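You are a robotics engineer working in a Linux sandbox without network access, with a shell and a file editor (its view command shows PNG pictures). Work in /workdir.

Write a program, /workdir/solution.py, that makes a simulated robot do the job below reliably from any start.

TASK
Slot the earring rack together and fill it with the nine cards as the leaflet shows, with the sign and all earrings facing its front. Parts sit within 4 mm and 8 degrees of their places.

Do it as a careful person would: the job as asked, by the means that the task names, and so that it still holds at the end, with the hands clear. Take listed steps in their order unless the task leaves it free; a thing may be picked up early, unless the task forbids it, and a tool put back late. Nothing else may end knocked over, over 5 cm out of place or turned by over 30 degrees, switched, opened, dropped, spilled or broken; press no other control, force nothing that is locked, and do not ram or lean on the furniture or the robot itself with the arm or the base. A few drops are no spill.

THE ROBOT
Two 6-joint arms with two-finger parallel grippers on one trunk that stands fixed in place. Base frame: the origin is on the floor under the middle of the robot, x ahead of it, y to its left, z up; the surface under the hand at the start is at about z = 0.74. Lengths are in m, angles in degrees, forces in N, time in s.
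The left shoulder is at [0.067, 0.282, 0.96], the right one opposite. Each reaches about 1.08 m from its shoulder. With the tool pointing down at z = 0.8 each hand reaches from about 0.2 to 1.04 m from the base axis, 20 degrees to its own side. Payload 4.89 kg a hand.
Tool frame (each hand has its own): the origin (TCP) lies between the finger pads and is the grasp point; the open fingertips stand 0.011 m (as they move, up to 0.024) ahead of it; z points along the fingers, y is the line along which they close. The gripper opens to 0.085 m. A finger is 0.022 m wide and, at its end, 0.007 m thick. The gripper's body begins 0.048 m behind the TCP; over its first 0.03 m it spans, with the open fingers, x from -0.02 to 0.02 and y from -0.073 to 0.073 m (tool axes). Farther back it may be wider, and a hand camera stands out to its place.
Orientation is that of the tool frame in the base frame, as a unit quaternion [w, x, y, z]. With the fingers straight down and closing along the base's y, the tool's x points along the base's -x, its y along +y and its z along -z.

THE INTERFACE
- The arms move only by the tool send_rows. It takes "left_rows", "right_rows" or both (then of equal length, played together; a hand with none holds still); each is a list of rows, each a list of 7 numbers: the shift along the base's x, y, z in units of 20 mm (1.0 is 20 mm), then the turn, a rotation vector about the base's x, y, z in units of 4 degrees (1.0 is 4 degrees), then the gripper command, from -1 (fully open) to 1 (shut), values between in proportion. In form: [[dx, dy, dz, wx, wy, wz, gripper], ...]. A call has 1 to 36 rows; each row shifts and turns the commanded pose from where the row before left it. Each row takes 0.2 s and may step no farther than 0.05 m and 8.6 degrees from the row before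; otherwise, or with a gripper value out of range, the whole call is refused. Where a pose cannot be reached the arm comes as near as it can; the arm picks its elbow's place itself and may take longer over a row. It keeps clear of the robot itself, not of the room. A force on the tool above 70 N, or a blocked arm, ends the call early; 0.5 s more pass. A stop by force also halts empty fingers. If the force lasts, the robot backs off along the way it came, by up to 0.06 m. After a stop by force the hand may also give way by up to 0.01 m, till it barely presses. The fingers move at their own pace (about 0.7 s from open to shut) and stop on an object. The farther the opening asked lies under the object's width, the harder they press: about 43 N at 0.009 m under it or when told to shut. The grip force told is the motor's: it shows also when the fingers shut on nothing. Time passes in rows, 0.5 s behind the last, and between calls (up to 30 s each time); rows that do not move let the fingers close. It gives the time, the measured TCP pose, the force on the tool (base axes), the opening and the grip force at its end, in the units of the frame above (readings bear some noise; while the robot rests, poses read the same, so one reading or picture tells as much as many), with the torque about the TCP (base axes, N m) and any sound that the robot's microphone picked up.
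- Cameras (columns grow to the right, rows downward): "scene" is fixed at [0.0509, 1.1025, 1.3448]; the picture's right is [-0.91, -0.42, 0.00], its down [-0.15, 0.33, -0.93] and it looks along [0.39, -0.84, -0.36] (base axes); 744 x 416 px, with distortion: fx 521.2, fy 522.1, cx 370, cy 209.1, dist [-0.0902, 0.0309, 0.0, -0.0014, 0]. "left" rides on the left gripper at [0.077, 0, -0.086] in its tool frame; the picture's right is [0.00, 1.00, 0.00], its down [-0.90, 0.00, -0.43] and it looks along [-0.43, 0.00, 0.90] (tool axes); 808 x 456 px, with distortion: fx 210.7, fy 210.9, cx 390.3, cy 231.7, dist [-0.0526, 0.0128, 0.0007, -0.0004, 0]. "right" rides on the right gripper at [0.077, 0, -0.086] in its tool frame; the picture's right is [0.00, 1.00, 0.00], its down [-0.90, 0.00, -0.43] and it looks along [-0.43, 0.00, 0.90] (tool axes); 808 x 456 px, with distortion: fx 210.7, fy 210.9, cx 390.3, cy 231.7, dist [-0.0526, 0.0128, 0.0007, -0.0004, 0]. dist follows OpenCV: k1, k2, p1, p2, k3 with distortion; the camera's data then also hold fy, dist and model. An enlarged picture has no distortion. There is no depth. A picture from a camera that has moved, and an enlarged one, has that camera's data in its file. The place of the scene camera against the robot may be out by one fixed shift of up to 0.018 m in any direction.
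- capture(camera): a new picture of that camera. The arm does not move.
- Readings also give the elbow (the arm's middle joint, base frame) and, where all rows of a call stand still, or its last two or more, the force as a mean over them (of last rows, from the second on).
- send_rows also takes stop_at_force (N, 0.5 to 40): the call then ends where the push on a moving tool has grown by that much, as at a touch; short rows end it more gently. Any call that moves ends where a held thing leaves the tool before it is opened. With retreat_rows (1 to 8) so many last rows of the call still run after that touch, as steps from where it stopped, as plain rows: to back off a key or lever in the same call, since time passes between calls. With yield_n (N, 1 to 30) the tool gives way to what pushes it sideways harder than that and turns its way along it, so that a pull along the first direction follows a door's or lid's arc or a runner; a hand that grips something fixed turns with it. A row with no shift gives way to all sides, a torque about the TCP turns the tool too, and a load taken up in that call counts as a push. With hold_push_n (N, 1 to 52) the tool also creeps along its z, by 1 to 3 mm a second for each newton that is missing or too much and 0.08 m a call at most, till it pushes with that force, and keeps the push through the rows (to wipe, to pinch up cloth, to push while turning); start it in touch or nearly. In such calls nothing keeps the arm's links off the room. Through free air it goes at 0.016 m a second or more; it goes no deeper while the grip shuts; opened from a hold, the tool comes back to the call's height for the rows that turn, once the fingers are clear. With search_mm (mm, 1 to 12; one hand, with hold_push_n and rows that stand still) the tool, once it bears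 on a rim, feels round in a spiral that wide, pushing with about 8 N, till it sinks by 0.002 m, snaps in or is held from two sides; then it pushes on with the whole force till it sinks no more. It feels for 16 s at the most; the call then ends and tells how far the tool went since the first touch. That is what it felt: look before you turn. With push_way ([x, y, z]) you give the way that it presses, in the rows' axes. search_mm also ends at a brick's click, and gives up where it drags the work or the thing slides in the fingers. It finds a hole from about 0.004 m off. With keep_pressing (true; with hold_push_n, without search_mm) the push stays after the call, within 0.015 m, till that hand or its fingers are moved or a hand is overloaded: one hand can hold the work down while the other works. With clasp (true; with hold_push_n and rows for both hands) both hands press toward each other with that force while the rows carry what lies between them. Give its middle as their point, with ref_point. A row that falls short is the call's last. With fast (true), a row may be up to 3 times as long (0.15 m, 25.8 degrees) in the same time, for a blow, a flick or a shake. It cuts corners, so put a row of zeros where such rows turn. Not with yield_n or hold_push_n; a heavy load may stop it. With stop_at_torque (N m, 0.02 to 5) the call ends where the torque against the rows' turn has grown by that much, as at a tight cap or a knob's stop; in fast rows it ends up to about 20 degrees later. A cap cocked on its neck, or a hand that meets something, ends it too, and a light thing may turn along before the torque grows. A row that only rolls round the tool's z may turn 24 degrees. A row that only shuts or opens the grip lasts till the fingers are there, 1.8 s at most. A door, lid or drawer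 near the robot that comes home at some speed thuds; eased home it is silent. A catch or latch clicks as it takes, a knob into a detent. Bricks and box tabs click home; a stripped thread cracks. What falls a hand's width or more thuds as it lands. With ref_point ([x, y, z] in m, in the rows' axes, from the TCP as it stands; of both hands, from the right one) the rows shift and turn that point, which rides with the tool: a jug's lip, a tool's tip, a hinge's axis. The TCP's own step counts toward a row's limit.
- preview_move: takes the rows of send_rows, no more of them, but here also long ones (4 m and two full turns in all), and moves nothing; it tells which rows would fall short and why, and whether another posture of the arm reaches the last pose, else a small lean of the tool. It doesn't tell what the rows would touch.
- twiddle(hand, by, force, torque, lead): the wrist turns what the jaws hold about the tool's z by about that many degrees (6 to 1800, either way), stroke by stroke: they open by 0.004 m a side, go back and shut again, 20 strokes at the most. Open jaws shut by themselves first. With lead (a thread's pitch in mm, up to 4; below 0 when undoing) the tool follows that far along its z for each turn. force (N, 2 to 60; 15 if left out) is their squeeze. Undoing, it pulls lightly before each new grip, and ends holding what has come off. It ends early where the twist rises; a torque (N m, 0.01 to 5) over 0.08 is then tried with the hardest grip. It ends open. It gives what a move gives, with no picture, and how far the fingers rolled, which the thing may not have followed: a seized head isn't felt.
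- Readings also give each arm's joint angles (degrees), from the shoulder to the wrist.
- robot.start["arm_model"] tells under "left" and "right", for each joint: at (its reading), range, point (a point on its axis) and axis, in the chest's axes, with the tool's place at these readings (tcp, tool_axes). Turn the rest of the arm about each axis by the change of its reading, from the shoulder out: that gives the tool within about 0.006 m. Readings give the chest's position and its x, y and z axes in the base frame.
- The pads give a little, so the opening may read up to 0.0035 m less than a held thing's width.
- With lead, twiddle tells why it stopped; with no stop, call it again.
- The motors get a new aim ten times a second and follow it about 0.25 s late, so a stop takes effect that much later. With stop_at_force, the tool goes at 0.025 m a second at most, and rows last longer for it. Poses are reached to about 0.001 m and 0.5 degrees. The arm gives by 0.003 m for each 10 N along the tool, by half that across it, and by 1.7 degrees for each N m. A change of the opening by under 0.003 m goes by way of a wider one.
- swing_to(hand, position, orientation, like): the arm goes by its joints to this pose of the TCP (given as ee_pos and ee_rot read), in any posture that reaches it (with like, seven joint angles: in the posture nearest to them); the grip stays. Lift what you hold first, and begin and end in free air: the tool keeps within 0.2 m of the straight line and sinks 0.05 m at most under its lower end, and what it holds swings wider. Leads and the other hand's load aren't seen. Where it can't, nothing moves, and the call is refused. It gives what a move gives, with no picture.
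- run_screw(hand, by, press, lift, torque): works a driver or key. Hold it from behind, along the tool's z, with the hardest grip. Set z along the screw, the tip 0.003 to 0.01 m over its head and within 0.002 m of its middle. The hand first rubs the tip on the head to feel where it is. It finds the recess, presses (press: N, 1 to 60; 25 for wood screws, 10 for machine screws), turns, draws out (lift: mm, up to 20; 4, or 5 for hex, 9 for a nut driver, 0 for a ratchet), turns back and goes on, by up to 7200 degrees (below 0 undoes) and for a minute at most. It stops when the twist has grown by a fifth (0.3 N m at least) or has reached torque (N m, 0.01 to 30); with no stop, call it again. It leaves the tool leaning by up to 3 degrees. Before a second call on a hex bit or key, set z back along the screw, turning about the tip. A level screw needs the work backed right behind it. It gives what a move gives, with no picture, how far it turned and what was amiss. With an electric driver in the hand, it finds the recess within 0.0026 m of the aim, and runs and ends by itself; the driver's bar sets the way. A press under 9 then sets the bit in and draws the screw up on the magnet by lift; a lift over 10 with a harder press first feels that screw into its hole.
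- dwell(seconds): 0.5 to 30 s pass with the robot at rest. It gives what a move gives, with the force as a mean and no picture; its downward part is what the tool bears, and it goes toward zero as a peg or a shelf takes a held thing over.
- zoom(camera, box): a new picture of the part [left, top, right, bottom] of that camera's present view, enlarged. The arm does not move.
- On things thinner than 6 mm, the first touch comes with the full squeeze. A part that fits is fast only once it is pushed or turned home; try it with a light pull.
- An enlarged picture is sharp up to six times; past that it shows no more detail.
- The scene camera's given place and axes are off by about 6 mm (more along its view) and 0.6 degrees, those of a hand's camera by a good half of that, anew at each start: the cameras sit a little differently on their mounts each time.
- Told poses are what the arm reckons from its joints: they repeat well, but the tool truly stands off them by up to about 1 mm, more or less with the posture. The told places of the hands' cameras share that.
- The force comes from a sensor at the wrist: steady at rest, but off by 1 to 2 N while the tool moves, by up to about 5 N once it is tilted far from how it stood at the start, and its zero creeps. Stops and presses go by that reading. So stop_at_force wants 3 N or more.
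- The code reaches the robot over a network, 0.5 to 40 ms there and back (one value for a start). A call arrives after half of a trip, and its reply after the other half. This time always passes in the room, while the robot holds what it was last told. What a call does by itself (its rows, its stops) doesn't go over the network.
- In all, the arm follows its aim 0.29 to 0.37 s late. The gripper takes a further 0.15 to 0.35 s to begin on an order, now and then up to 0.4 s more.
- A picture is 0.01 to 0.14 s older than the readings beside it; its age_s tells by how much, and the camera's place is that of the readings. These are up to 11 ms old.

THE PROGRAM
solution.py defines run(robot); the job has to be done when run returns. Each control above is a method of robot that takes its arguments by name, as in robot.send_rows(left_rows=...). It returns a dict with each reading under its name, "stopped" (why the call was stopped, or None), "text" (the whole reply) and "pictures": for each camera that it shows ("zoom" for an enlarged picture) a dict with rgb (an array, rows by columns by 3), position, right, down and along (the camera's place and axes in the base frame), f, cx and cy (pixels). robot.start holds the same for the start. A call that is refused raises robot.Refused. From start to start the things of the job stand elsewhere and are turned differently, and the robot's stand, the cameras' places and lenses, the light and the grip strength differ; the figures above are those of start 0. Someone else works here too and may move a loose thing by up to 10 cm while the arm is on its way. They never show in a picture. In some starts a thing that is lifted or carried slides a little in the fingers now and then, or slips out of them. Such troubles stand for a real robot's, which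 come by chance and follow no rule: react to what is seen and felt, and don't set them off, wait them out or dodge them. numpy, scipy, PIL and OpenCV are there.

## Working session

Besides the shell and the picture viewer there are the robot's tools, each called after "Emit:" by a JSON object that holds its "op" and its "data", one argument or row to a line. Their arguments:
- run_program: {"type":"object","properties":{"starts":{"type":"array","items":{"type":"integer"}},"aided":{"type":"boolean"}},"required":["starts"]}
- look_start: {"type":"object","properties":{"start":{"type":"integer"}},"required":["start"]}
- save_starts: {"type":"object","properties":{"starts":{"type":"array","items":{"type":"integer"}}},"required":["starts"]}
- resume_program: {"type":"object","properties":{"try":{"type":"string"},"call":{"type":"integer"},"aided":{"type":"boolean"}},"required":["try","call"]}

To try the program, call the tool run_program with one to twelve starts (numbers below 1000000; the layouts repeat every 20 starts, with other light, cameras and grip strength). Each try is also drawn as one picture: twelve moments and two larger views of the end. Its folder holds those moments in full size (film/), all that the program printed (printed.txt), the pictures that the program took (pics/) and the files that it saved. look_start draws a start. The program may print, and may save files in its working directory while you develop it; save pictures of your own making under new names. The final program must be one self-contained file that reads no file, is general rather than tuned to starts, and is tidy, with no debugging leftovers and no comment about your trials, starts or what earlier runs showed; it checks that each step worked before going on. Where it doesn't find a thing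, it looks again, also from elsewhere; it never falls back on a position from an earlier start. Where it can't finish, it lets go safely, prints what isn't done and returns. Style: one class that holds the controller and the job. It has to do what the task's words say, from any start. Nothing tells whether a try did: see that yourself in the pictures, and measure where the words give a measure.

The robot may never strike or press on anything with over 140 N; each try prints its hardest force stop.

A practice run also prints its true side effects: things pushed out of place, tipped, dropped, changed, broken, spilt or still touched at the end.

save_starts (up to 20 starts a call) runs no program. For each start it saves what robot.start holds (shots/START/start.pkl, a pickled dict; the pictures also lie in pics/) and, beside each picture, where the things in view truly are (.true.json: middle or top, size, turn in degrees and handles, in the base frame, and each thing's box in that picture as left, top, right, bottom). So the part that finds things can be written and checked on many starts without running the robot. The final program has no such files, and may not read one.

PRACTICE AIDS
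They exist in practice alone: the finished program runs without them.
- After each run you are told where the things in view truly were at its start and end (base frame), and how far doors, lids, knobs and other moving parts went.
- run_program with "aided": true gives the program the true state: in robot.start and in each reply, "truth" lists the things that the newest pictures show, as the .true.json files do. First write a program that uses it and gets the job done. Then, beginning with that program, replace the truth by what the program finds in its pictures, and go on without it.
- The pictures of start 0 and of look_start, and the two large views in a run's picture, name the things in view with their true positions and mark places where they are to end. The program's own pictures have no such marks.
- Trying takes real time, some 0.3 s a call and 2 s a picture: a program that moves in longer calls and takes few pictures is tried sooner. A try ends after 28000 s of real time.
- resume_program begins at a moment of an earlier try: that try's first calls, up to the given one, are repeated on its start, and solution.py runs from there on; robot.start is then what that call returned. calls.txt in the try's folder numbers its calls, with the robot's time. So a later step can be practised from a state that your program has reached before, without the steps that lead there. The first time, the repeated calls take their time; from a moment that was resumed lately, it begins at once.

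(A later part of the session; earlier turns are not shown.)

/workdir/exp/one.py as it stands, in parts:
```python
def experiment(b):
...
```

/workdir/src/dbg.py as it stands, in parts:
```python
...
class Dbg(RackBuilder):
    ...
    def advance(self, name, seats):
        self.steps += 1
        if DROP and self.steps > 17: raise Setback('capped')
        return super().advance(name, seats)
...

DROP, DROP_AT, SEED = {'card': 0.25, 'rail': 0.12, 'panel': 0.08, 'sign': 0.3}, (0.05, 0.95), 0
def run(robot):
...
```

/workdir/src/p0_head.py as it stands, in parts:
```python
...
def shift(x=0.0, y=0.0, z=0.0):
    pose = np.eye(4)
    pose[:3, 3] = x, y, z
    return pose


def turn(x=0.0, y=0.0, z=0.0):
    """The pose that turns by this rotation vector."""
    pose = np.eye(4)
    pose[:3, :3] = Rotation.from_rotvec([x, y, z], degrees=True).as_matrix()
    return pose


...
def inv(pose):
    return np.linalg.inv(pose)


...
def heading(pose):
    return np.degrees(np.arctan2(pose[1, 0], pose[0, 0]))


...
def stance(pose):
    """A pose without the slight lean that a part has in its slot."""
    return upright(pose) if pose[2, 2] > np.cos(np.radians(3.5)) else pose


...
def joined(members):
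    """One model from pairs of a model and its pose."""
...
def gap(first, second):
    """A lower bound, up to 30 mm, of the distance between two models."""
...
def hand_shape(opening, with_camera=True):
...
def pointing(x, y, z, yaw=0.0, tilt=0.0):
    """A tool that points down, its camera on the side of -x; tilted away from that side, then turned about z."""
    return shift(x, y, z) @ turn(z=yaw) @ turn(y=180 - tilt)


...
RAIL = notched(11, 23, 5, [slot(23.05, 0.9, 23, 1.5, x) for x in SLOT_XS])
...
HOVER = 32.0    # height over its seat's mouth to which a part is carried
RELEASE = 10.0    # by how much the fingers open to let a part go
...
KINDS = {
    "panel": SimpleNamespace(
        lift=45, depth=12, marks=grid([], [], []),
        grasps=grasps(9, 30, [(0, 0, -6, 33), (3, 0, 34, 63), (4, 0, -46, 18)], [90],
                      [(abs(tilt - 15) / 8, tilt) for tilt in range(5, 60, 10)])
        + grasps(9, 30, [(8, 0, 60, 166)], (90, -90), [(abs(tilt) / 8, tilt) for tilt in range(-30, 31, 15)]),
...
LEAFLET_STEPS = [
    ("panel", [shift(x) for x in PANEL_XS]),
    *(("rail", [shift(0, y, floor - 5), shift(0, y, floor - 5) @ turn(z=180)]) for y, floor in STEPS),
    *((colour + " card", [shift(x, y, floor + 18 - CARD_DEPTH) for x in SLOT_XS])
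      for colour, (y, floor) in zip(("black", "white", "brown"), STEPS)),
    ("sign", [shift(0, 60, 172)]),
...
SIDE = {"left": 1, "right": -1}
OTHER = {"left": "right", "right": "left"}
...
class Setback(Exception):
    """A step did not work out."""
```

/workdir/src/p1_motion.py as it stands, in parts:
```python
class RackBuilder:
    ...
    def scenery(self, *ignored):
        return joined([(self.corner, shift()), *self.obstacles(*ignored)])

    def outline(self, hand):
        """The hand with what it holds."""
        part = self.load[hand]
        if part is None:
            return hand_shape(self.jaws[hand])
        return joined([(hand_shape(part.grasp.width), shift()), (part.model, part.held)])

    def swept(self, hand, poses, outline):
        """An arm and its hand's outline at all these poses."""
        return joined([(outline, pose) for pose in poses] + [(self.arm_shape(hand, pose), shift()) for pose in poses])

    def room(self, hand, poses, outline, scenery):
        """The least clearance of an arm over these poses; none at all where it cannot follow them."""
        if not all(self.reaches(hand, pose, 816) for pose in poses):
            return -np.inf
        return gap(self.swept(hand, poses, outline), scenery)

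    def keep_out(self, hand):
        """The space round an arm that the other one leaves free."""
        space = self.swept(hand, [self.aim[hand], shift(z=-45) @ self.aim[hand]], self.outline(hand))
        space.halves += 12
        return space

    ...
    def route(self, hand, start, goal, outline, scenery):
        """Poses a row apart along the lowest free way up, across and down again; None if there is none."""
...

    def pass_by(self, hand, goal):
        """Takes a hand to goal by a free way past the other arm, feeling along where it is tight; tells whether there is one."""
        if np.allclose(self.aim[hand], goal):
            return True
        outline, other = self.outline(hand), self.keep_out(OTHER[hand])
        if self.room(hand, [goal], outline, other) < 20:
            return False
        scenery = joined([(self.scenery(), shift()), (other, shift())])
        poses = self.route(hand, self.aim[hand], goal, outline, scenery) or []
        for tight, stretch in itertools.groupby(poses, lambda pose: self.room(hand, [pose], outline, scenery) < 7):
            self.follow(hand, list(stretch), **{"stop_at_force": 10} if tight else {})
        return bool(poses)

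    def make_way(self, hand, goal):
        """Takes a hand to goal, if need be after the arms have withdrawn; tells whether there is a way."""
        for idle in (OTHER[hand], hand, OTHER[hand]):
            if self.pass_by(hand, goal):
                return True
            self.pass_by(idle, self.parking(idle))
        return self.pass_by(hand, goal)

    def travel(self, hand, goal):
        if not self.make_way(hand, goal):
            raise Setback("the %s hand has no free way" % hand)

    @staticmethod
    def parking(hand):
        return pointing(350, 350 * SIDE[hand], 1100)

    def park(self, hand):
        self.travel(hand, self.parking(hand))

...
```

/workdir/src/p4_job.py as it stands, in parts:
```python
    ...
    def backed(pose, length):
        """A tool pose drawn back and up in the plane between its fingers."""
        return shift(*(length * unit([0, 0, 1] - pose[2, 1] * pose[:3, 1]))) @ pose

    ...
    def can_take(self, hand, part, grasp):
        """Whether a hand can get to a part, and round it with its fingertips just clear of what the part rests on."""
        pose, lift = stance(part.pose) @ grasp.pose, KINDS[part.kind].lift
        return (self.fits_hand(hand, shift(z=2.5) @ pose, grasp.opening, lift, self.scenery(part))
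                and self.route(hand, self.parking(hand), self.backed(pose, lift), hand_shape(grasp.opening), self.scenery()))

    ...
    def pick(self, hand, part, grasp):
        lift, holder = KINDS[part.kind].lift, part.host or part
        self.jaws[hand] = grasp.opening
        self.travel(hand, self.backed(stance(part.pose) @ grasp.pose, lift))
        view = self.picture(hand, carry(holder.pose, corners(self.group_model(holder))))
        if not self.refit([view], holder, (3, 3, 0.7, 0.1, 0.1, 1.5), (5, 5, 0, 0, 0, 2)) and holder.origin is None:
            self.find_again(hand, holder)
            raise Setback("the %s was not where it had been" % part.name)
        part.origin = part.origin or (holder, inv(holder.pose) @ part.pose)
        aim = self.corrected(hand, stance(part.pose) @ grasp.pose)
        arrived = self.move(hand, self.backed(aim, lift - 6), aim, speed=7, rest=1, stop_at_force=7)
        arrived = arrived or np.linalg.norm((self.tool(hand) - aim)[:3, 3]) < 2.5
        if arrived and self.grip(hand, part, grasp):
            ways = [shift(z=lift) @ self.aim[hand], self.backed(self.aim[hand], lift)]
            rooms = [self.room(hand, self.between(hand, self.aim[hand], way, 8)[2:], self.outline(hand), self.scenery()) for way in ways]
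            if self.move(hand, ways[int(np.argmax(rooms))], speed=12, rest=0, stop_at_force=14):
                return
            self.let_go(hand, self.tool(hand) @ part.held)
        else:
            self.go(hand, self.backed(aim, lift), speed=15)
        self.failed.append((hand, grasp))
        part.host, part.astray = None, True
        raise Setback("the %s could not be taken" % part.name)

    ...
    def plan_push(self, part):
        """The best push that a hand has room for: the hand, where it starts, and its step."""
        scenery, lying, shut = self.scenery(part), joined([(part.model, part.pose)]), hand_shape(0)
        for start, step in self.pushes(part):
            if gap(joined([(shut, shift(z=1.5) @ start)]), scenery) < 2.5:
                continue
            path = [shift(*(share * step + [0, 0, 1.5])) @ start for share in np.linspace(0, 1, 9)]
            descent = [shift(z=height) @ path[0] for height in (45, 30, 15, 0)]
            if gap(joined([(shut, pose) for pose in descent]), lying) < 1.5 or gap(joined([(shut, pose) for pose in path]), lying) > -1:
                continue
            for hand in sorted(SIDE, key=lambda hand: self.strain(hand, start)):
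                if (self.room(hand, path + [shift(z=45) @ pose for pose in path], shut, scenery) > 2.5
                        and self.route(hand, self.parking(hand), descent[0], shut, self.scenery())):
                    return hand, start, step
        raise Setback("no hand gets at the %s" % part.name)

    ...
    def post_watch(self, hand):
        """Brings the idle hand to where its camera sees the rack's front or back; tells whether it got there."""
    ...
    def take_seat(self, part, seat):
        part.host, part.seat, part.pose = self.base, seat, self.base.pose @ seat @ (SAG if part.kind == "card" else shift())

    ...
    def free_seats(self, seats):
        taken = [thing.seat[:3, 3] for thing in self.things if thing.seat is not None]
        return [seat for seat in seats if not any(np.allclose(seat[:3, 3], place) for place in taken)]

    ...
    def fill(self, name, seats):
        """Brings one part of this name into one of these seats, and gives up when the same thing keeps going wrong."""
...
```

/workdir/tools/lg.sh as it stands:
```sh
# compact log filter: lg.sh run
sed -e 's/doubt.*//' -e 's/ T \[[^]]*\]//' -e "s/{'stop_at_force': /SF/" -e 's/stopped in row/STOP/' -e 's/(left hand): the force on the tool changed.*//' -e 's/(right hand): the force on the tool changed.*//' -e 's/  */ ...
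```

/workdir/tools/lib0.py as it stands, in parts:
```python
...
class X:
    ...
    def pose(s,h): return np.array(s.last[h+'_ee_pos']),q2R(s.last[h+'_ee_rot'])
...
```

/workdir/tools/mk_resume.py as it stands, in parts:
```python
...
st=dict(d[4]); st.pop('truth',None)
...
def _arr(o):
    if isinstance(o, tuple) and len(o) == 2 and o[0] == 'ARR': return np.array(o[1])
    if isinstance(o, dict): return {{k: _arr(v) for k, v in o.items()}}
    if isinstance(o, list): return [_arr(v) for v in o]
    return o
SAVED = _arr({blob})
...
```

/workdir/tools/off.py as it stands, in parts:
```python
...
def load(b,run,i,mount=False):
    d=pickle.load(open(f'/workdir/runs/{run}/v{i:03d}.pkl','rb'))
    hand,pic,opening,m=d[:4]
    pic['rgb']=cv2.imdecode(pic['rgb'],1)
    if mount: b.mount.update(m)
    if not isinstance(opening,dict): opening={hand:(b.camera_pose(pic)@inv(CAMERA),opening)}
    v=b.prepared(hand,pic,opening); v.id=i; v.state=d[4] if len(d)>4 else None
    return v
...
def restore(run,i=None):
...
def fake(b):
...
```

```bash
cd /workdir && grep -h "not where it had been\|not found again" runs/0{10,15,18}*/log.txt | sed 's/.*SETBACK//' | sort | uniq -c; cat tools/mk_resume.py; cat exp/one.py; grep -n "TRUTH slotted\|PICK rail\|fit search\|refit" runs/018_start31/log.txt | sed -n 12,40p | cut -c1-130
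```

```text
      3     raise Setback("the %s was not found again" % part.name)
     11  the black card was not found again
      5  the brown card was not found again
      1  the brown card was not where it had been
      1  the rack was not where it had been
      8  the rail was not where it had been
      5  the white card was not found again
      2 <run_path>.Setback: the black card was not found again
      1 <run_path>.Setback: the brown card was not found again
      1 [345 t988 r1519] GAVE UP white card the white card was not found again
# mk_resume.py RUN VIEW BODYFILE : a solution.py that takes up the state of an earlier try (development only)
import sys,pickle,base64,glob,zlib,re
import numpy as np
run,i,body=sys.argv[1],int(sys.argv[2]),open(sys.argv[3]).read()
d=pickle.load(open(f'/workdir/runs/{run}/v{i:03d}.pkl','rb'))
n=int(re.search(r'start(\d+)',run).group(1))
st=dict(d[4]); st.pop('truth',None)
plain=lambda o: {k:plain(v) for k,v in o.items()} if isinstance(o,dict) else [plain(v) for v in o] if isinstance(o,(list,tuple)) else ('ARR',o.tolist()) if isinstance(o,np.ndarray) else o.item() if isinstance(o,np.generic) else o
for t in st['things']:
    o=t.get('origin')
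    if o is not None and not isinstance(o[0],(int,type(None))):
        t['origin']=(next(k for k,u in enumerate(st['things']) if u['kind']==o[0].kind),o[1])
blob=repr(plain(dict(state=st,mount=d[3])))
src=''.join(open(f).read() for f in sorted(glob.glob('/workdir/src/p*.py')))+open('/workdir/src/dbg.py').read()
src+=f'''

def _arr(o):
    if isinstance(o, tuple) and len(o) == 2 and o[0] == 'ARR': return np.array(o[1])
    if isinstance(o, dict): return {{k: _arr(v) for k, v in o.items()}}
    if isinstance(o, list): return [_arr(v) for v in o]
    return o
SAVED = _arr({blob})
def run(robot):
    start = dict(robot.start); start['pictures'] = {{h: robot.capture(camera=h)['pictures'][h] for h in SIDE}}
    class R:
        def __getattr__(self, k): return start if k == 'start' else getattr(robot, k)
    b = Dbg(R()); st = SAVED['state']; b.mount = SAVED['mount']; b.table_colour = st['table']
    for t in st['things']:
        n = b.add(t['kind'], t['pose']); vars(n).update(t)
    for t in b.things:
        t.host = None if t.host is None else b.things[t.host]
        if t.origin is not None: t.origin = (t if t.origin[0] is None else b.things[t.origin[0]], t.origin[1])
        if t.origin is not None and t.origin[1][2, 3] > 500: t.origin = (t.origin[0], inv(t.origin[0].pose) @ t.origin[1])
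        t.grasp = t.grasp and SimpleNamespace(**t.grasp)
    b.base = b.things[0]; b.load = {{h: None if k is None else b.things[k] for h, k in st['load'].items()}}
    b.corner = corner_shape(*st.get('walls', (985, -585)))
    b.jaws = {{h: b.load[h].grasp.shut if b.load[h] else b.opening(h) for h in SIDE}}
    finish(b, lambda: experiment(b))
'''+body
open('/workdir/solution.py','w').write(src); compile(src,'s','exec'); print('ok')
def experiment(b):
    part = next(t for t in b.things if t.origin is not None and t.seat is None)
    if part not in b.load.values() if False else all(part is not p for p in b.load.values()): part.astray = True
    seats = dict(LEAFLET_STEPS)[part.name]; n = len(b.free_seats(seats)); bad = 0
    for _ in range(14):
        try: b.advance(part.name, b.free_seats(seats))
        except Setback as e:
            b.note('SETBACK', e); bad += 1
            if bad > 4: break
        if len(b.free_seats(seats)) < n: break
    for h in SIDE: b.park(h)
14:[18 t39 r58]   fit search v [1, 2, 3] m0.66 moved [-3.62 -3.1  -0.3  -0.01  0.    3.02]
15:[18 t39 r59]   fit search v [1, 2, 3] m0.32 moved [-1.6   7.58 -0.06 -0.01 -0.    1.49]
54:[45 t107 r141]   fit refit v [1, 2, 3] m0.92 moved [ 5.94  0.19 -0.13 -0.   -0.   -0.23]
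55:[45 t107 r142]   fit refit v [1, 2, 3] m0.96 moved [-2.36 -1.74 -0.25 -0.    0.   -0.51]
56:[45 t107 r142]   fit refit v [1, 2, 3] m0.90 moved [-1.57 -0.81 -0.27 -0.01  0.   -0.22]
57:[45 t107 r142]   fit refit v [1, 2, 3] m0.88 moved [ 0.41  2.1  -0.07  0.01 -0.02 -0.11]
58:[45 t107 r143]   fit refit v [1, 2, 3] m0.93 moved [ 2.83  0.28 -0.42 -0.02 -0.   -0.27]
59:[45 t107 r143]   fit refit v [1, 2, 3] m0.92 moved [-1.47  0.17  0.01 -0.   -0.   -0.43]
60:[47 t116 r152]   fit refit v [19] m0.85 moved [ 0.85 -0.29  1.06  0.01 -0.01  0.13]
61:[49 t118 r156]   fit refit v [20] m0.69 moved [-0.77  0.29  0.31  0.01 -0.11  0.19]
62:[49 t118 r156]   fit refit v [20] m0.89 moved [1.74 0.11 0.63 0.01 0.08 0.  ]
64:[51 t124 r164]   fit refit v [21] m0.91 moved [ 0.36 -0.01 -0.22  0.05 -0.07 -0.01]
73:[58 t148 r196]   fit refit v [22] m0.99 moved [ 0.24  0.76 -0.73  0.02 -0.08 -0.  ]
76:[60 t150 r201]   fit refit v [23] m0.93 moved [ 0.15 -0.14  0.03 -0.03 -0.02 -0.03]
93:[69 t169 r227]   fit refit v [26] m0.90 moved [-0.12 -0.17 -0.09 -0.04 -0.03 -0.05]
104:[77 t198 r270]   fit refit v [27] m0.95 moved [-0.18  0.06  0.    0.05 -0.01  0.05]
107:[79 t200 r275]   fit refit v [28] m0.92 moved [ 0.32 -0.11 -0.02  0.03 -0.02  0.  ]
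123:[85 t208 r291] PICK rail [ 366.5  -329.19  739.83] right tip [0. 0. 7.] z [ 0.  0. -1.] w 22 world z [ 0. -0. -1.]
124:[86 t216 r298]   TRUTH slotted rail [ 307. -364.  752.] -63.0 0
125:[87 t216 r300]   fit refit v [31] m0.00 moved [ 2.01  0.61 -0.01 -0.    0.   -0.71]
126:[89 t223 r306]   fit search v [32] m0.97 moved [ 3.47 -2.06  0.05  0.    0.    0.1 ]
127:[89 t223 r306]   fit search v [32] m0.55 moved [ 0.    0.09 -0.    0.   -0.   -0.64]
129:[89 t223 r306] PICK rail [ 509.47 -316.72  740.01] right tip [0. 0. 7.] z [ 0.  0. -1.] w 22 world z [-0. -0. -1.]
131:[94 t241 r323]   fit refit v [33] m0.88 moved [ 0.19  0.11  0.49 -0.   -0.    0.04]
140:[100 t260 r347]   fit refit v [34] m0.92 moved [-0.54 -0.65  0.73 -0.12  0.14  0.  ]
143:[102 t261 r351]   fit refit v [35] m0.93 moved [-0.06 -0.11  0.17 -0.05  0.    0.02]
155:[106 t267 r359]   TRUTH slotted rail [586. -74. 782.] -157.0 0
159:[108 t268 r362] PICK rail [ 594.08 -285.59  739.54] right tip [0. 0. 7.] z [ 0.  0. -1.] w 22 world z [-0. -0. -1.]
160:[110 t274 r368]   fit refit v [38] m0.84 moved [ 0.54  0.26  0.63 -0.    0.    0.02]
```

```bash
cd /workdir && python3 - <<'EOF'
p='src/p1_motion.py'; s=open(p).read()
s=s.replace('''        for idle in (OTHER[hand], hand, OTHER[hand]):
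            if self.pass_by(hand, goal):
                return True
            self.pass_by(idle, self.parking(idle))
''','''        for idle, ahead in ((OTHER[hand], 350), (hand, 350), (OTHER[hand], 350), (OTHER[hand], 750)):
            if self.pass_by(hand, goal):
                return True
            self.pass_by(idle, self.parking(idle, ahead))
''')
s=s.replace('''    def parking(hand):
        return pointing(350, 350 * SIDE[hand], 1100)''','''    def parking(hand, ahead=350):
        return pointing(ahead, (275 + ahead / 4.7) * SIDE[hand], 1100)''')
s=s.replace("pointing(ahead, (275 + ahead / 4.7) * SIDE[hand], 1100)","pointing(ahead, 350 * SIDE[hand], 1100)")
open(p,'w').write(s)
p='src/p4_job.py'; s=open(p).read()
s=s.replace('''        self.jaws[hand] = grasp.opening
        self.travel(hand, self.backed(stance(part.pose) @ grasp.pose, lift))
''','''        self.jaws[hand] = grasp.opening
        if not self.make_way(hand, self.backed(stance(part.pose) @ grasp.pose, lift)):
            self.failed.append((hand, grasp))
            raise Setback("the %s hand has no free way" % hand)
''')
open(p,'w').write(s)
EOF
cd tools && cat > t_moved.py <<'EOF'
from off import *
# a rail (or a holder) moved by up to 10 cm: is the step still planned and travelled?
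def stock(run):
    i=next(i for i in range(7,60) if any(' card' in t['name'] for t in pickle.load(open(f'/workdir/runs/{run}/v{i:03d}.pkl','rb'))[4]['things']))
    b,v=restore(run,i); b.note=lambda *a:None; fake(b); b.load={h:None for h in SIDE}
    for t in b.things: t.origin=t.seat=None
    def place(hand,part,seat):
        b.travel(hand,b.base.pose@seat@shift(z=KINDS[part.kind].depth+HOVER)@inv(part.held)); b.post_watch(OTHER[hand])
        b.take_seat(part,seat); b.load[hand]=None; b.jaws[hand]=part.grasp.width+RELEASE; b.trace.append(hand[0].upper())
    b.place=place; b.trace=[]; b.opening=lambda h: b.load[h].grasp.width if b.load[h] else b.jaws[h]
    for k,name in (('tip_up','T'),('nudge','N'),('hand_over','H')):
        setattr(b,k,(lambda f,name: lambda *a:(b.trace.append(name),f(*a))[1])(getattr(b,k),name))
    b.note=lambda *a: b.trace.append('!') if a[0]=='SETBACK' else None
    return b
def play(b,steps):
    try:
        for name,seats in steps:
            while b.free_seats(seats): b.fill(name,b.free_seats(seats))
        return 'OK'
    except Setback as e: return f'FAIL {name}: {e}'
if __name__=='__main__':
    rng=np.random.default_rng(int(sys.argv[1]))
    for run in sys.argv[3:]:
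        for rep in range(int(sys.argv[2])):
            b=stock(run); t0=time.time()
            for seat,p in zip(LEAFLET_STEPS[0][1],[t for t in b.things if t.kind=='panel']): b.take_seat(p,seat)
            rails=sorted([t for t in b.things if t.kind=='rail'],key=lambda t:t.pose[0,3]); r=rails[(0,0,2,1)[rep%4]]
            for _ in range(99):
                a=rng.uniform(0,6.3); d=rng.uniform(50,100); P=shift(d*np.cos(a),d*np.sin(a))@r.pose@turn(z=rng.uniform(-20,20))
                if gap(joined([(RAIL,shift(z=6)@P)]),b.scenery(r))>5 and (rep%4 or np.cos(a)<-0.5): break
            r.pose=P
            print(run,P[:2,3].round(),round(heading(P)),play(b,LEAFLET_STEPS[1:4]),''.join(b.trace),round(time.time()-t0),flush=True)
EOF
export OMP_NUM_THREADS=1 OPENBLAS_NUM_THREADS=1; (timeout 550 python3 t_moved.py 0 4 018_start3{1,0} 018_start2{0,1,2,3} > /tmp/h0.txt 2>&1 &); timeout 550 python3 t_moved.py 1 4 018_start2{4,5,6,7,8,9} > /tmp/h1.txt 2>&1; while pgrep -f t_moved >/dev/null; do sleep 2; done; cat /tmp/h0.txt /tmp/h1.txt
```

```text
018_start31 [ 326. -378.] 111 FAIL rail: the left hand has no free way RR!!!!!! 9
018_start31 [ 299. -384.] 131 FAIL rail: the left hand has no free way RR!!!!!! 8
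018_start31 [ 627. -325.] 106 OK RRR 4
018_start31 [ 458. -363.] 127 OK RRR 5
018_start30 [ 360. -335.] 119 OK RLR 7
018_start30 [ 404. -282.] 95 OK RRL 7
018_start30 [667.   8.] 72 OK RRR 4
018_start30 [ 639. -349.] 101 OK RLR 8
018_start20 [ 413. -108.] 52 OK RRR 5
018_start20 [ 461. -216.] 36 OK RRR 6
018_start20 [ 750. -251.] 83 OK RRHHR 9
018_start20 [ 518. -303.] 110 OK RRR 6
018_start21 [ 476. -391.] 123 OK RRR 5
018_start21 [ 472. -427.] 114 OK RRR 5
018_start21 [ 730. -517.] 107 OK RRR 7
018_start21 [ 607. -332.] 109 OK RRR 6
018_start22 [ 416. -328.] 157 OK RRR 5
018_start22 [ 455. -227.] 169 OK RRR 5
018_start22 [ 716. -551.] 80 OK RRR 6
018_start22 [ 587. -474.] 81 OK RRR 4
018_start23 [269. -78.] 119 OK RRR 5
018_start23 [ 292. -165.] 117 OK RRR 5
018_start23 [ 559. -323.] 91 OK RRR 6
018_start23 [ 547. -283.] 73 OK RRR 6
018_start24 [ 300. -237.] 46 OK RRR 4
018_start24 [ 431. -291.] 62 OK RRR 4
018_start24 [ 529. -371.] 86 OK RRR 4
018_start24 [ 454. -417.] 148 OK RRR 3
018_start25 [ 381. -285.] 112 OK RRR 3
018_start25 [ 451. -358.] 124 OK RRR 5
018_start25 [ 637. -330.] 102 OK RRR 5
018_start25 [ 571. -227.] 89 OK RRR 5
018_start26 [ 474. -229.] 95 OK RRR 5
018_start26 [ 578. -294.] 97 OK RRR 5
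018_start26 [ 677. -327.] 80 OK RRR 3
018_start26 [ 578. -224.] 81 OK RRR 4
018_start27 [ 449. -262.] 68 OK RRR 4
018_start27 [ 420. -270.] 74 OK RRR 5
018_start27 [ 797. -391.] 80 OK RRR 4
018_start27 [ 717. -477.] 75 OK RRR 4
018_start28 [ 410. -317.] 67 OK RRR 5
018_start28 [ 444. -191.] 84 OK RRR 5
018_start28 [ 716. -437.] 85 OK RRR 5
018_start28 [ 657. -379.] 102 OK RRR 4
018_start29 [ 396. -371.] 76 OK RRR 5
018_start29 [ 524. -380.] 75 OK RRR 5
018_start29 [ 730. -298.] 92 OK RRR 5
018_start29 [ 649. -292.] 83 OK RRR 5
```

```bash
cd /workdir && python3 - <<'EOF'
p='src/p1_motion.py'; s=open(p).read()
s=s.replace('''        for idle, ahead in ((OTHER[hand], 350), (hand, 350), (OTHER[hand], 350), (OTHER[hand], 750)):
            if self.pass_by(hand, goal):
                return True
            self.pass_by(idle, self.parking(idle, ahead))
''','''        for idle in (OTHER[hand], hand, OTHER[hand]):
            if self.pass_by(hand, goal):
                return True
            self.pass_by(idle, self.parking(idle))
''')
s=s.replace('''    def parking(hand, ahead=350):
        return pointing(ahead, 350''','''    def parking(hand):
        return pointing(350, 350''')
s=s.replace('''    def keep_out(self, hand):
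        """The space round an arm that the other one leaves free."""
        space = self.swept(hand, [self.aim[hand], shift(z=-45) @ self.aim[hand]], self.outline(hand))
''','''    def keep_out(self, hand, pose=None):
        """The space round an arm, as it stands or with its hand at pose, that the other one leaves free."""
        pose = self.aim[hand] if pose is None else pose
        space = self.swept(hand, [pose, shift(z=-45) @ pose], self.outline(hand))
''')
s=s.replace('''    def pass_by(self, hand, goal):''','''    def accessible(self, hand, goal, outline):
        """Whether a hand can come to goal while the other one is parked."""
        other = self.keep_out(OTHER[hand], self.parking(OTHER[hand]))
        return (self.room(hand, [goal], outline, other) > 20
                and self.route(hand, self.parking(hand), goal, outline, joined([(self.scenery(), shift()), (other, shift())])))

    def pass_by(self, hand, goal):''')
open(p,'w').write(s)
p='src/p4_job.py'; s=open(p).read()
s=s.replace("and self.route(hand, self.parking(hand), self.backed(pose, lift), hand_shape(grasp.opening), self.scenery()))","and self.accessible(hand, self.backed(pose, lift), hand_shape(grasp.opening)))")
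s=s.replace('''                if (self.room(hand, path + [shift(z=45) @ pose for pose in path], shut, scenery) > 2.5
                        and self.route(hand, self.parking(hand), descent[0], shut, self.scenery())):
''','''                if self.room(hand, path + [shift(z=45) @ pose for pose in path], shut, scenery) > 2.5 and self.accessible(hand, descent[0], shut):
''')
open(p,'w').write(s)
EOF
cd tools; export OMP_NUM_THREADS=1 OPENBLAS_NUM_THREADS=1; (timeout 550 python3 t_moved.py 0 12 018_start31 > /tmp/h0.txt 2>&1 &); timeout 550 python3 t_moved.py 0 4 018_start3{0,1} 018_start20 > /tmp/h1.txt 2>&1; while pgrep -f t_moved >/dev/null; do sleep 2; done; cat /tmp/h0.txt /tmp/h1.txt
```

```text
018_start31 [ 326. -378.] 111 OK RRHHR 5
018_start31 [ 299. -384.] 131 OK RRHHR 5
018_start31 [ 627. -325.] 106 OK RRR 4
018_start31 [ 458. -363.] 127 OK RRR 4
018_start31 [ 272. -322.] 147 OK RRHHR 6
018_start31 [ 317. -268.] 122 OK RRHHR 6
018_start31 [ 642. -324.] 102 OK RRHL 6
018_start31 [ 480. -268.] 105 OK RRR 4
018_start31 [ 317. -296.] 113 OK RRHHR 6
018_start31 [ 310. -361.] 136 OK RRHHR 6
018_start31 [ 627. -352.] 86 OK RRR 4
018_start31 [ 541. -407.] 98 OK RRR 4
018_start30 [ 413. -392.] 84 OK RRL 6
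018_start30 [ 387. -397.] 104 OK RRL 7
018_start30 [755.   6.] 86 OK RRL 7
018_start30 [ 569. -244.] 78 OK RRL 6
018_start31 [ 315. -376.] 149 OK RRR 5
018_start31 [ 341. -394.] 115 OK RRR 4
018_start31 [ 581. -361.] 89 OK RRR 4
018_start31 [ 415. -309.] 125 OK RRR 4
018_start20 [393. -96.] 47 OK RRR 6
018_start20 [ 388. -195.] 50 OK RRR 6
018_start20 [ 768. -382.] 93 OK RRNR 11
018_start20 [ 615. -244.] 93 OK RRR 6
```

```bash
cd /workdir && python3 - <<'EOF'
s=open('src/dbg.py').read()
s=s.replace("if DROP and self.steps > 17","if CAP and self.steps > CAP")
s=s.replace("DROP, DROP_AT, SEED = {'card': 0.25, 'rail': 0.12, 'panel': 0.08, 'sign': 0.3}, (0.05, 0.95), 0","DROP, DROP_AT, SEED, CAP = {}, (0.05, 0.95), 0, 20")
open('src/dbg.py','w').write(s)
s=open('tools/mk_resume.py').read()
a=s.index("run,i,body="); z=s.index("src=''.join")
s=s[:a]+'''body=open(sys.argv[1]).read(); blobs={}
plain=lambda o: {k:plain(v) for k,v in o.items()} if isinstance(o,dict) else [plain(v) for v in o] if isinstance(o,(list,tuple)) else ('ARR',o.tolist()) if isinstance(o,np.ndarray) else o.item() if isinstance(o,np.generic) else o
for arg in sys.argv[2:]:
    run,call=arg.split('@'); call=int(call); L=open(f'/workdir/runs/{run}/log.txt').read()
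    rows=[(int(c),int(t),l) for c,t,l in re.findall(r'^\\[(\\d+) t(\\d+) r\\d+\\](.*)',L,re.M)]
    t=[t for c,t,l in rows if c<=call][-1]
    i=max(int(k) for c,_,l in rows if c<=call for m in re.findall(r' v \\[(.*?)\\]',l) for k in m.split(','))
    d=pickle.load(open(f'/workdir/runs/{run}/v{i:03d}.pkl','rb')); st=dict(d[4]); st.pop('truth',None)
    blobs[t]=dict(state=st,mount=d[3]); print(arg,'view',i,'t',t)
blob=repr(plain(blobs))
'''+s[z:]
s=s.replace("SAVED = _arr({blob})\ndef run(robot):\n","ALL = _arr({blob})\ndef run(robot):\n    SAVED = ALL[min(ALL, key=lambda t: abs(t - robot.start['time']))]\n")
s=s.replace("# mk_resume.py RUN VIEW BODYFILE","# mk_resume.py BODYFILE RUN@CALL...")
open('tools/mk_resume.py','w').write(s)
open('exp/one.py','w').write('''def experiment(b):
    for part in b.things:
        if part.origin is not None and part.seat is None and all(part is not p for p in b.load.values()): part.astray = True
    name, seats = next((name, seats) for name, seats in LEAFLET_STEPS if b.free_seats(seats))
    b.fill(name, b.free_seats(seats))
    for h in SIDE: b.park(h)
''')
EOF
python3 tools/mk_resume.py exp/one.py 018_start26@333 018_start27@296 018_start29@192 018_start30@248 018_start31@125 018_start24@244 018_start22@198; grep -h "SETBACK" runs/018_start25/log.txt | head -2
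```

```text
018_start26@333 view 110 t 963
018_start27@296 view 90 t 789
018_start29@192 view 59 t 461
018_start30@248 view 79 t 585
018_start31@125 view 42 t 306
018_start24@244 view 74 t 593
018_start22@198 view 66 t 499
ok
[161 t375 r524] SETBACK the black card slipped out of the fingers
[171 t403 r565] SETBACK no hand gets at the black card
```

Emit:
{"op": "resume_program", "data": {
  "try": "018_start26",
  "call": 333,
  "aided": true
}}

```text
start 26: the program ran to its end; ended at 1440 s after 168 calls; force stops 0; side effects: none; picture: runs/019_start26/film.png
truly, at the start (base frame, m): rack base middle [0.575, 0.014, 0.749], turned 52.0 degrees; stepped side panel middle [0.791, 0.259, 0.846], turned -84.0 degrees; stepped side panel middle [0.797, 0.205, 0.846], turned -84.0 degrees; slotted rail middle [0.516, -0.295, 0.751], turned 107.0 degrees; black earring card middle [0.507, 0.303, 0.779], turned -110.0 degrees; black earring card middle [0.519, 0.222, 0.779], turned -110.0 degrees; black earring card middle [0.607, 0.343, 0.779], turned -110.0 degrees; slotted rail middle [0.627, -0.272, 0.751], turned -93.0 degrees; white earring card middle [0.531, 0.371, 0.779], turned -110.0 degrees; white earring card middle [0.544, 0.29, 0.779], turned -110.0 degrees; white earring card middle [0.557, 0.208, 0.779], turned -110.0 degrees; slotted rail middle [0.695, -0.274, 0.751], turned -94.0 degrees; brown earring card middle [0.482, 0.236, 0.779], turned -110.0 degrees; brown earring card middle [0.569, 0.357, 0.779], turned -110.0 degrees; brown earring card middle [0.582, 0.276, 0.779], turned -110.0 degrees; green sign middle [0.777, -0.145, 0.769], turned -91.0 degrees
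truly, at the end (base frame, m): rack base middle [0.579, 0.012, 0.749], turned 51.0 degrees; stepped side panel middle [0.632, 0.078, 0.846], turned 51.0 degrees; stepped side panel middle [0.526, -0.054, 0.846], turned 51.0 degrees; slotted rail middle [0.616, -0.018, 0.782], turned 51.0 degrees; black earring card middle [0.578, -0.07, 0.815], turned 52.0 degrees; black earring card middle [0.66, 0.03, 0.815], turned 51.0 degrees; black earring card middle [0.605, 0.344, 0.779], turned -110.0 degrees; slotted rail middle [0.554, 0.032, 0.842], turned -129.0 degrees; white earring card middle [0.53, 0.371, 0.779], turned -110.0 degrees; white earring card middle [0.543, 0.29, 0.779], turned -110.0 degrees; white earring card middle [0.556, 0.209, 0.779], turned -110.0 degrees; slotted rail middle [0.585, 0.007, 0.812], turned -129.0 degrees; brown earring card middle [0.481, 0.236, 0.779], turned -110.0 degrees; brown earring card middle [0.568, 0.357, 0.779], turned -110.0 degrees; brown earring card middle [0.581, 0.276, 0.779], turned -110.0 degrees; green sign middle [0.777, -0.145, 0.769], turned -91.0 degrees
t 1440.2 pics 62 real 772
```

Emit:
{"op": "resume_program", "data": {
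  "try": "018_start27",
  "call": 296,
  "aided": true
}}

```text
start 27: the program ran to its end; ended at 1078 s after 84 calls; force stops 0; side effects: none; picture: runs/020_start27/film.png
truly, at the start (base frame, m): rack base middle [0.731, -0.059, 0.749], turned 10.0 degrees; stepped side panel middle [0.969, 0.136, 0.846], turned -53.0 degrees; stepped side panel middle [1.002, 0.093, 0.846], turned -53.0 degrees; slotted rail middle [0.649, -0.461, 0.751], turned 84.0 degrees; black earring card middle [0.596, 0.227, 0.779], turned -117.0 degrees; black earring card middle [0.599, 0.144, 0.779], turned -117.0 degrees; black earring card middle [0.7, 0.254, 0.779], turned -117.0 degrees; slotted rail middle [0.787, -0.314, 0.751], turned -86.0 degrees; white earring card middle [0.629, 0.291, 0.779], turned -117.0 degrees; white earring card middle [0.632, 0.209, 0.779], turned -117.0 degrees; white earring card middle [0.634, 0.126, 0.779], turned -117.0 degrees; slotted rail middle [0.509, -0.265, 0.751], turned 83.0 degrees; brown earring card middle [0.563, 0.163, 0.779], turned -117.0 degrees; brown earring card middle [0.664, 0.273, 0.779], turned -117.0 degrees; brown earring card middle [0.667, 0.19, 0.779], turned -117.0 degrees; green sign middle [0.86, -0.409, 0.769], turned -88.0 degrees
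truly, at the end (base frame, m): rack base middle [0.731, -0.058, 0.749], turned 10.0 degrees; stepped side panel middle [0.815, -0.044, 0.846], turned 10.0 degrees; stepped side panel middle [0.647, -0.073, 0.846], turned 10.0 degrees; slotted rail middle [0.733, -0.066, 0.812], turned 10.0 degrees; black earring card middle [0.676, -0.12, 0.815], turned 10.0 degrees; black earring card middle [0.74, -0.11, 0.815], turned 10.0 degrees; black earring card middle [0.803, -0.098, 0.815], turned 10.0 degrees; slotted rail middle [0.726, -0.027, 0.842], turned -171.0 degrees; white earring card middle [0.629, 0.291, 0.779], turned -117.0 degrees; white earring card middle [0.632, 0.208, 0.779], turned -117.0 degrees; white earring card middle [0.733, -0.069, 0.845], turned 10.0 degrees; slotted rail middle [0.739, -0.106, 0.782], turned 10.0 degrees; brown earring card middle [0.563, 0.163, 0.779], turned -117.0 degrees; brown earring card middle [0.665, 0.273, 0.779], turned -117.0 degrees; brown earring card middle [0.667, 0.19, 0.779], turned -117.0 degrees; green sign middle [0.86, -0.409, 0.769], turned -88.0 degrees
t 1078.2 pics 25 real 298
```

Emit:
{"op": "resume_program", "data": {
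  "try": "018_start29",
  "call": 192,
  "aided": true
}}

```text
start 29: the program ran to its end; ended at 1096 s after 160 calls; force stops 0; side effects: none; picture: runs/021_start29/film.png
truly, at the start (base frame, m): rack base middle [0.484, -0.057, 0.749], turned 98.0 degrees; stepped side panel middle [0.872, 0.286, 0.846], turned -83.0 degrees; stepped side panel middle [0.878, 0.232, 0.846], turned -83.0 degrees; slotted rail middle [0.467, -0.312, 0.751], turned -109.0 degrees; black earring card middle [0.661, 0.288, 0.779], turned -82.0 degrees; black earring card middle [0.71, 0.222, 0.779], turned -82.0 degrees; black earring card middle [0.731, 0.37, 0.779], turned -82.0 degrees; slotted rail middle [0.662, -0.227, 0.751], turned -82.0 degrees; white earring card middle [0.651, 0.36, 0.779], turned -82.0 degrees; white earring card middle [0.701, 0.294, 0.779], turned -82.0 degrees; white earring card middle [0.75, 0.228, 0.779], turned -82.0 degrees; slotted rail middle [0.719, -0.221, 0.751], turned -92.0 degrees; brown earring card middle [0.671, 0.217, 0.779], turned -82.0 degrees; brown earring card middle [0.691, 0.365, 0.779], turned -82.0 degrees; brown earring card middle [0.74, 0.299, 0.779], turned -82.0 degrees; green sign middle [0.819, -0.238, 0.769], turned -91.0 degrees
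truly, at the end (base frame, m): rack base middle [0.484, -0.057, 0.749], turned 98.0 degrees; stepped side panel middle [0.472, 0.027, 0.846], turned 98.0 degrees; stepped side panel middle [0.496, -0.141, 0.846], turned 98.0 degrees; slotted rail middle [0.531, -0.05, 0.782], turned -82.0 degrees; black earring card middle [0.535, -0.05, 0.815], turned 98.0 degrees; black earring card middle [0.525, 0.014, 0.815], turned 98.0 degrees; black earring card middle [0.672, 0.283, 0.768], turned -73.0 degrees; slotted rail middle [0.492, -0.056, 0.812], turned -82.0 degrees; white earring card middle [0.544, -0.113, 0.815], turned 98.0 degrees; white earring card middle [0.687, 0.246, 0.769], turned 32.0 degrees; white earring card middle [0.787, 0.243, 0.795], turned -60.0 degrees; slotted rail middle [0.452, -0.061, 0.842], turned -82.0 degrees; brown earring card middle [0.719, 0.201, 0.787], turned -60.0 degrees; brown earring card middle [0.681, 0.346, 0.786], turned -60.0 degrees; brown earring card middle [0.751, 0.305, 0.792], turned -60.0 degrees; green sign middle [0.819, -0.238, 0.769], turned -91.0 degrees
t 1096.4 pics 56 real 811
```

Emit:
{"op": "resume_program", "data": {
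  "try": "018_start30",
  "call": 248,
  "aided": true
}}

```text
start 30: the program ran to its end; ended at 736 s after 52 calls; force stops 0; side effects: none; picture: runs/022_start30/film.png
truly, at the start (base frame, m): rack base middle [0.412, -0.017, 0.749], turned -79.0 degrees; stepped side panel middle [0.718, 0.344, 0.846], turned -122.0 degrees; stepped side panel middle [0.69, 0.298, 0.846], turned -122.0 degrees; slotted rail middle [0.453, -0.342, 0.751], turned -78.0 degrees; black earring card middle [0.462, 0.331, 0.779], turned -104.0 degrees; black earring card middle [0.484, 0.252, 0.779], turned -104.0 degrees; black earring card middle [0.557, 0.382, 0.779], turned -104.0 degrees; slotted rail middle [0.59, -0.31, 0.751], turned -84.0 degrees; white earring card middle [0.479, 0.401, 0.779], turned -104.0 degrees; white earring card middle [0.501, 0.322, 0.779], turned -104.0 degrees; white earring card middle [0.523, 0.243, 0.779], turned -104.0 degrees; slotted rail middle [0.723, 0.047, 0.751], turned 76.0 degrees; brown earring card middle [0.445, 0.261, 0.779], turned -104.0 degrees; brown earring card middle [0.518, 0.392, 0.779], turned -104.0 degrees; brown earring card middle [0.54, 0.312, 0.779], turned -104.0 degrees; green sign middle [0.681, -0.285, 0.769], turned -77.0 degrees
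truly, at the end (base frame, m): rack base middle [0.412, -0.016, 0.749], turned -79.0 degrees; stepped side panel middle [0.397, 0.067, 0.846], turned 101.0 degrees; stepped side panel middle [0.428, -0.1, 0.846], turned 101.0 degrees; slotted rail middle [0.42, -0.015, 0.812], turned -80.0 degrees; black earring card middle [0.463, -0.007, 0.815], turned 100.0 degrees; black earring card middle [0.452, 0.055, 0.815], turned 100.0 degrees; black earring card middle [0.475, -0.069, 0.815], turned 100.0 degrees; slotted rail middle [0.459, -0.008, 0.782], turned -80.0 degrees; white earring card middle [0.479, 0.401, 0.779], turned -104.0 degrees; white earring card middle [0.411, 0.048, 0.845], turned 101.0 degrees; white earring card middle [0.424, -0.014, 0.845], turned 100.0 degrees; slotted rail middle [0.38, -0.022, 0.842], turned 100.0 degrees; brown earring card middle [0.445, 0.262, 0.779], turned -104.0 degrees; brown earring card middle [0.518, 0.392, 0.779], turned -104.0 degrees; brown earring card middle [0.542, 0.312, 0.779], turned -104.0 degrees; green sign middle [0.681, -0.285, 0.769], turned -77.0 degrees
t 735.7 pics 14 real 187
```

Emit:
{"op": "resume_program", "data": {
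  "try": "018_start31",
  "call": 125,
  "aided": true
}}

```text
start 31: the program ran to its end; ended at 390 s after 39 calls; force stops 0; side effects: none; picture: runs/023_start31/film.png
truly, at the start (base frame, m): rack base middle [0.567, -0.029, 0.749], turned 23.0 degrees; stepped side panel middle [0.735, 0.307, 0.846], turned -87.0 degrees; stepped side panel middle [0.738, 0.253, 0.846], turned -87.0 degrees; slotted rail middle [0.367, -0.328, 0.751], turned -51.0 degrees; black earring card middle [0.383, 0.229, 0.779], turned -87.0 degrees; black earring card middle [0.426, 0.159, 0.779], turned -87.0 degrees; black earring card middle [0.459, 0.305, 0.779], turned -87.0 degrees; slotted rail middle [0.509, -0.316, 0.751], turned -73.0 degrees; white earring card middle [0.379, 0.301, 0.779], turned -87.0 degrees; white earring card middle [0.423, 0.231, 0.779], turned -87.0 degrees; white earring card middle [0.466, 0.161, 0.779], turned -87.0 degrees; slotted rail middle [0.594, -0.285, 0.751], turned -83.0 degrees; brown earring card middle [0.386, 0.157, 0.779], turned -87.0 degrees; brown earring card middle [0.419, 0.303, 0.779], turned -87.0 degrees; brown earring card middle [0.463, 0.233, 0.779], turned -87.0 degrees; green sign middle [0.698, -0.335, 0.769], turned -80.0 degrees
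truly, at the end (base frame, m): rack base middle [0.567, -0.029, 0.749], turned 23.0 degrees; stepped side panel middle [0.646, 0.004, 0.846], turned 23.0 degrees; stepped side panel middle [0.489, -0.062, 0.846], turned 23.0 degrees; slotted rail middle [0.555, 0.0, 0.842], turned 23.0 degrees; black earring card middle [0.383, 0.229, 0.779], turned -87.0 degrees; black earring card middle [0.426, 0.159, 0.779], turned -87.0 degrees; black earring card middle [0.459, 0.305, 0.779], turned -87.0 degrees; slotted rail middle [0.586, -0.074, 0.782], turned -157.0 degrees; white earring card middle [0.379, 0.301, 0.779], turned -87.0 degrees; white earring card middle [0.423, 0.231, 0.779], turned -87.0 degrees; white earring card middle [0.466, 0.161, 0.779], turned -87.0 degrees; slotted rail middle [0.57, -0.037, 0.812], turned -157.0 degrees; brown earring card middle [0.386, 0.157, 0.779], turned -87.0 degrees; brown earring card middle [0.419, 0.303, 0.779], turned -87.0 degrees; brown earring card middle [0.463, 0.233, 0.779], turned -87.0 degrees; green sign middle [0.698, -0.335, 0.769], turned -80.0 degrees
t 389.8 pics 7 real 117
```

```bash
cd /workdir && python3 tools/drops.py 019 020 022 023 | cut -c1-150; sh tools/lg.sh 021_start29 | grep -v "fit \|TURNS\|held \[" | cut -c1-190 | head -60
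```

```text
26@145 n None | None | !E OK 43
[1 t467] TRUTH rack base [484. -57. 749.] 98.0 0
[1 t467] TRUTH stepped side panel [472. 27. 846.] 98.0 0
[1 t467] TRUTH stepped side panel [496. -141. 846.] 98.0 0
[1 t467] TRUTH slotted rail [531. -50. 782.] -82.0 0
[1 t467] TRUTH black earring card [535. -50. 815.] 98.0 3
[1 t467] TRUTH black earring card [525. 14. 815.] 98.0 1
[1 t467] TRUTH black earring card [709. 350. 784.] -82.0 32
[1 t467] TRUTH slotted rail [492. -56. 812.] -82.0 0
[1 t467] TRUTH white earring card [651. 360. 779.] -82.0 2
[1 t467] TRUTH white earring card [701. 294. 779.] -82.0 2
[1 t467] TRUTH white earring card [750. 228. 779.] -82.0 2
[1 t467] TRUTH slotted rail [452. -61. 842.] -82.0 0
[1 t467] TRUTH brown earring card [671. 217. 779.] -82.0 2
[1 t467] TRUTH brown earring card [691. 365. 779.] -82.0 2
[1 t467] TRUTH brown earring card [740. 299. 779.] -82.0 2
[1 t467] TRUTH green sign [819. -238. 769.] -91.0 0
[10 t490] HUNT black card [(0.4, 0.82, array([711., 349., 785.])), (0.25, 0.67, array([713., 349., 783.])), (0.24, 0.56, array([717., 350., 776.]))] 1.1195790547005675
[10 t490] LOCATE black card [711.26 349.14 784.79] y [0.84 0.11 0.53] z [0.52 0.07 -0.85] False False
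[10 t490] NUDGE left [711.28 390.1 787.64] [8.54 -31.88 0. ] z [0.25 0.07 -0.97] y [-0.26 0.97 0. ]
[12 t516] play l 11 SF4} err [-0.37 0.23 -0.47 -0.22 -0.16 -0.11] F [0.8 0.3 0.4] w0.0/32.3 
[13 t518] play l 7 SF5} err [-0.08 -0.36 -0.13 -0.22 -0.16 -0.11] F [0.9 0.3 1.3] w0.0/32.3 
[13 t518] TRUTH black earring card [716. 328. 782.] -85.0 40
[13 t518] TRUTH white earring card [701. 288. 783.] -82.0 13
[14 t520] TRUTH black earring card [717. 336. 778.] -104.0 48
[24 t542] HUNT black card [(0.41, 0.8, array([718., 335., 780.])), (0.24, 0.54, array([715., 336., 783.])), (0.23, 0.51, array([724., 333., 774.]))] 1.1135152467733906
[24 t542] LOCATE black card [718.41 334.79 779.78] y [0.65 -0.16 0.74] z [0.72 -0.18 -0.67] False False
[24 t542] NUDGE left [718.41 377.43 779.78] [-0. -63. 0.] z [0. -0. -1.] y [0. 1. 0.]
[26 t580] play l 11 SF4} err [-0.18 0.56 -1.04 -0.34 -0.11 0. ] F [0.4 0.5 0.1] w0.0/32.3 
[27 t583] play l 12 SF5} err [-0.75 33.15 -1.94 -0.34 -0.11 0. ] F [0.7 0.8 0.5] w0.0/32.3 STOP 7 
[27 t583] TRUTH black earring card [713. 315. 781.] -92.0 45
[27 t583] TRUTH white earring card [648. 352. 779.] -82.0 2
[27 t583] TRUTH white earring card [699. 276. 785.] -81.0 24
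[27 t583] TRUTH white earring card [748. 222. 779.] -82.0 2
[27 t583] TRUTH brown earring card [669. 210. 779.] -82.0 2
[27 t583] TRUTH brown earring card [688. 358. 779.] -82.0 2
[27 t583] TRUTH brown earring card [739. 292. 779.] -82.0 1
[38 t607] HUNT black card [(0.43, 0.82, array([715., 314., 783.])), (0.2, 0.4, array([691., 326., 786.])), (0.19, 0.4, array([690., 318., 784.]))] 1.144223196416342
[38 t607] LOCATE black card [714.89 313.85 782.9 ] y [0.72 0.03 0.69] z [0.69 -0.1 -0.71] False False
[38 t607] NUDGE left [718.9 272. 786.3] [0. 63. 0.] z [-0. -0.31 -0.95] y [-1. 0. 0.]
[40 t642] play l 10 SF4} err [-1.68 1.2 -0.03 0.16 -0.38 -0.06] F [0.6 -0.3 0.5] w0.0/32.3 
[41 t646] play l 12 SF5} err [-0.67 0.6 -0.22 0.25 -0.29 -0.13] F [2.2 -1.4 1.3] w0.0/32.3 
[41 t646] TRUTH black earring card [713. 324. 777.] -107.0 51
[41 t646] TRUTH white earring card [698. 282. 783.] -81.0 14
[52 t673] HUNT black card [(0.42, 0.82, array([714., 323., 779.])), (0.21, 0.52, array([721., 321., 773.])), (0.18, 0.53, array([711., 323., 773.]))] 1.1327527793436092
[52 t673] LOCATE black card [714.09 323.12 779.13] y [0.62 -0.2 0.76] z [0.72 -0.23 -0.65] False False
[52 t673] NUDGE left [714.09 367.11 779.13] [-0. -63. 0.] z [0. -0. -1.] y [0. 1. 0.]
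[54 t711] play l 10 SF4} err [2.1 1.54 -0.1 -0. 0. -0. ] F [0.2 0.8 0.7] w0.0/32.3 
[55 t715] play l 12 SF5} err [1.8 1.14 -0. -0. -0.11 -0. ] F [1.4 0.8 0.4] w0.0/32.3 
[55 t715] TRUTH black earring card [713. 276. 782.] -69.0 39
[55 t715] TRUTH white earring card [647. 339. 779.] -82.0 2
[55 t715] TRUTH white earring card [699. 251. 785.] -77.0 51
[55 t715] TRUTH white earring card [746. 208. 779.] -82.0 2
[55 t715] TRUTH brown earring card [667. 196. 779.] -82.0 2
[55 t715] TRUTH brown earring card [686. 345. 779.] -82.0 2
[55 t715] TRUTH brown earring card [739. 278. 779.] -82.0 3
[66 t739] HUNT black card [(0.35, 0.79, array([714., 276., 783.])), (0.35, 0.79, array([714., 275., 784.])), (0.24, 0.78, array([714., 276., 783.]))] 1.0405087881108634
[66 t739] LOCATE black card [714.44 275.57 783.24] y [0.74 0.27 0.62] z [0.58 0.21 -0.79] False False
[66 t739] NUDGE left [714.44 318.66 783.24] [-0. -138. 0.] z [0. -0. -1.] y [0. 1. 0.]
[68 t761] play l 11 SF4} err [1.15 1.63 -0.37 -0. -0.23 0.23] F [0.6 0.6 0.7] w0.0/32.3 
[69 t764] play l 26 SF5} err [0.96 99.13 -1.37 -0. -0.23 0.23] F [1.5 0.5 1.2] w0.0/32.3 STOP 11 
```

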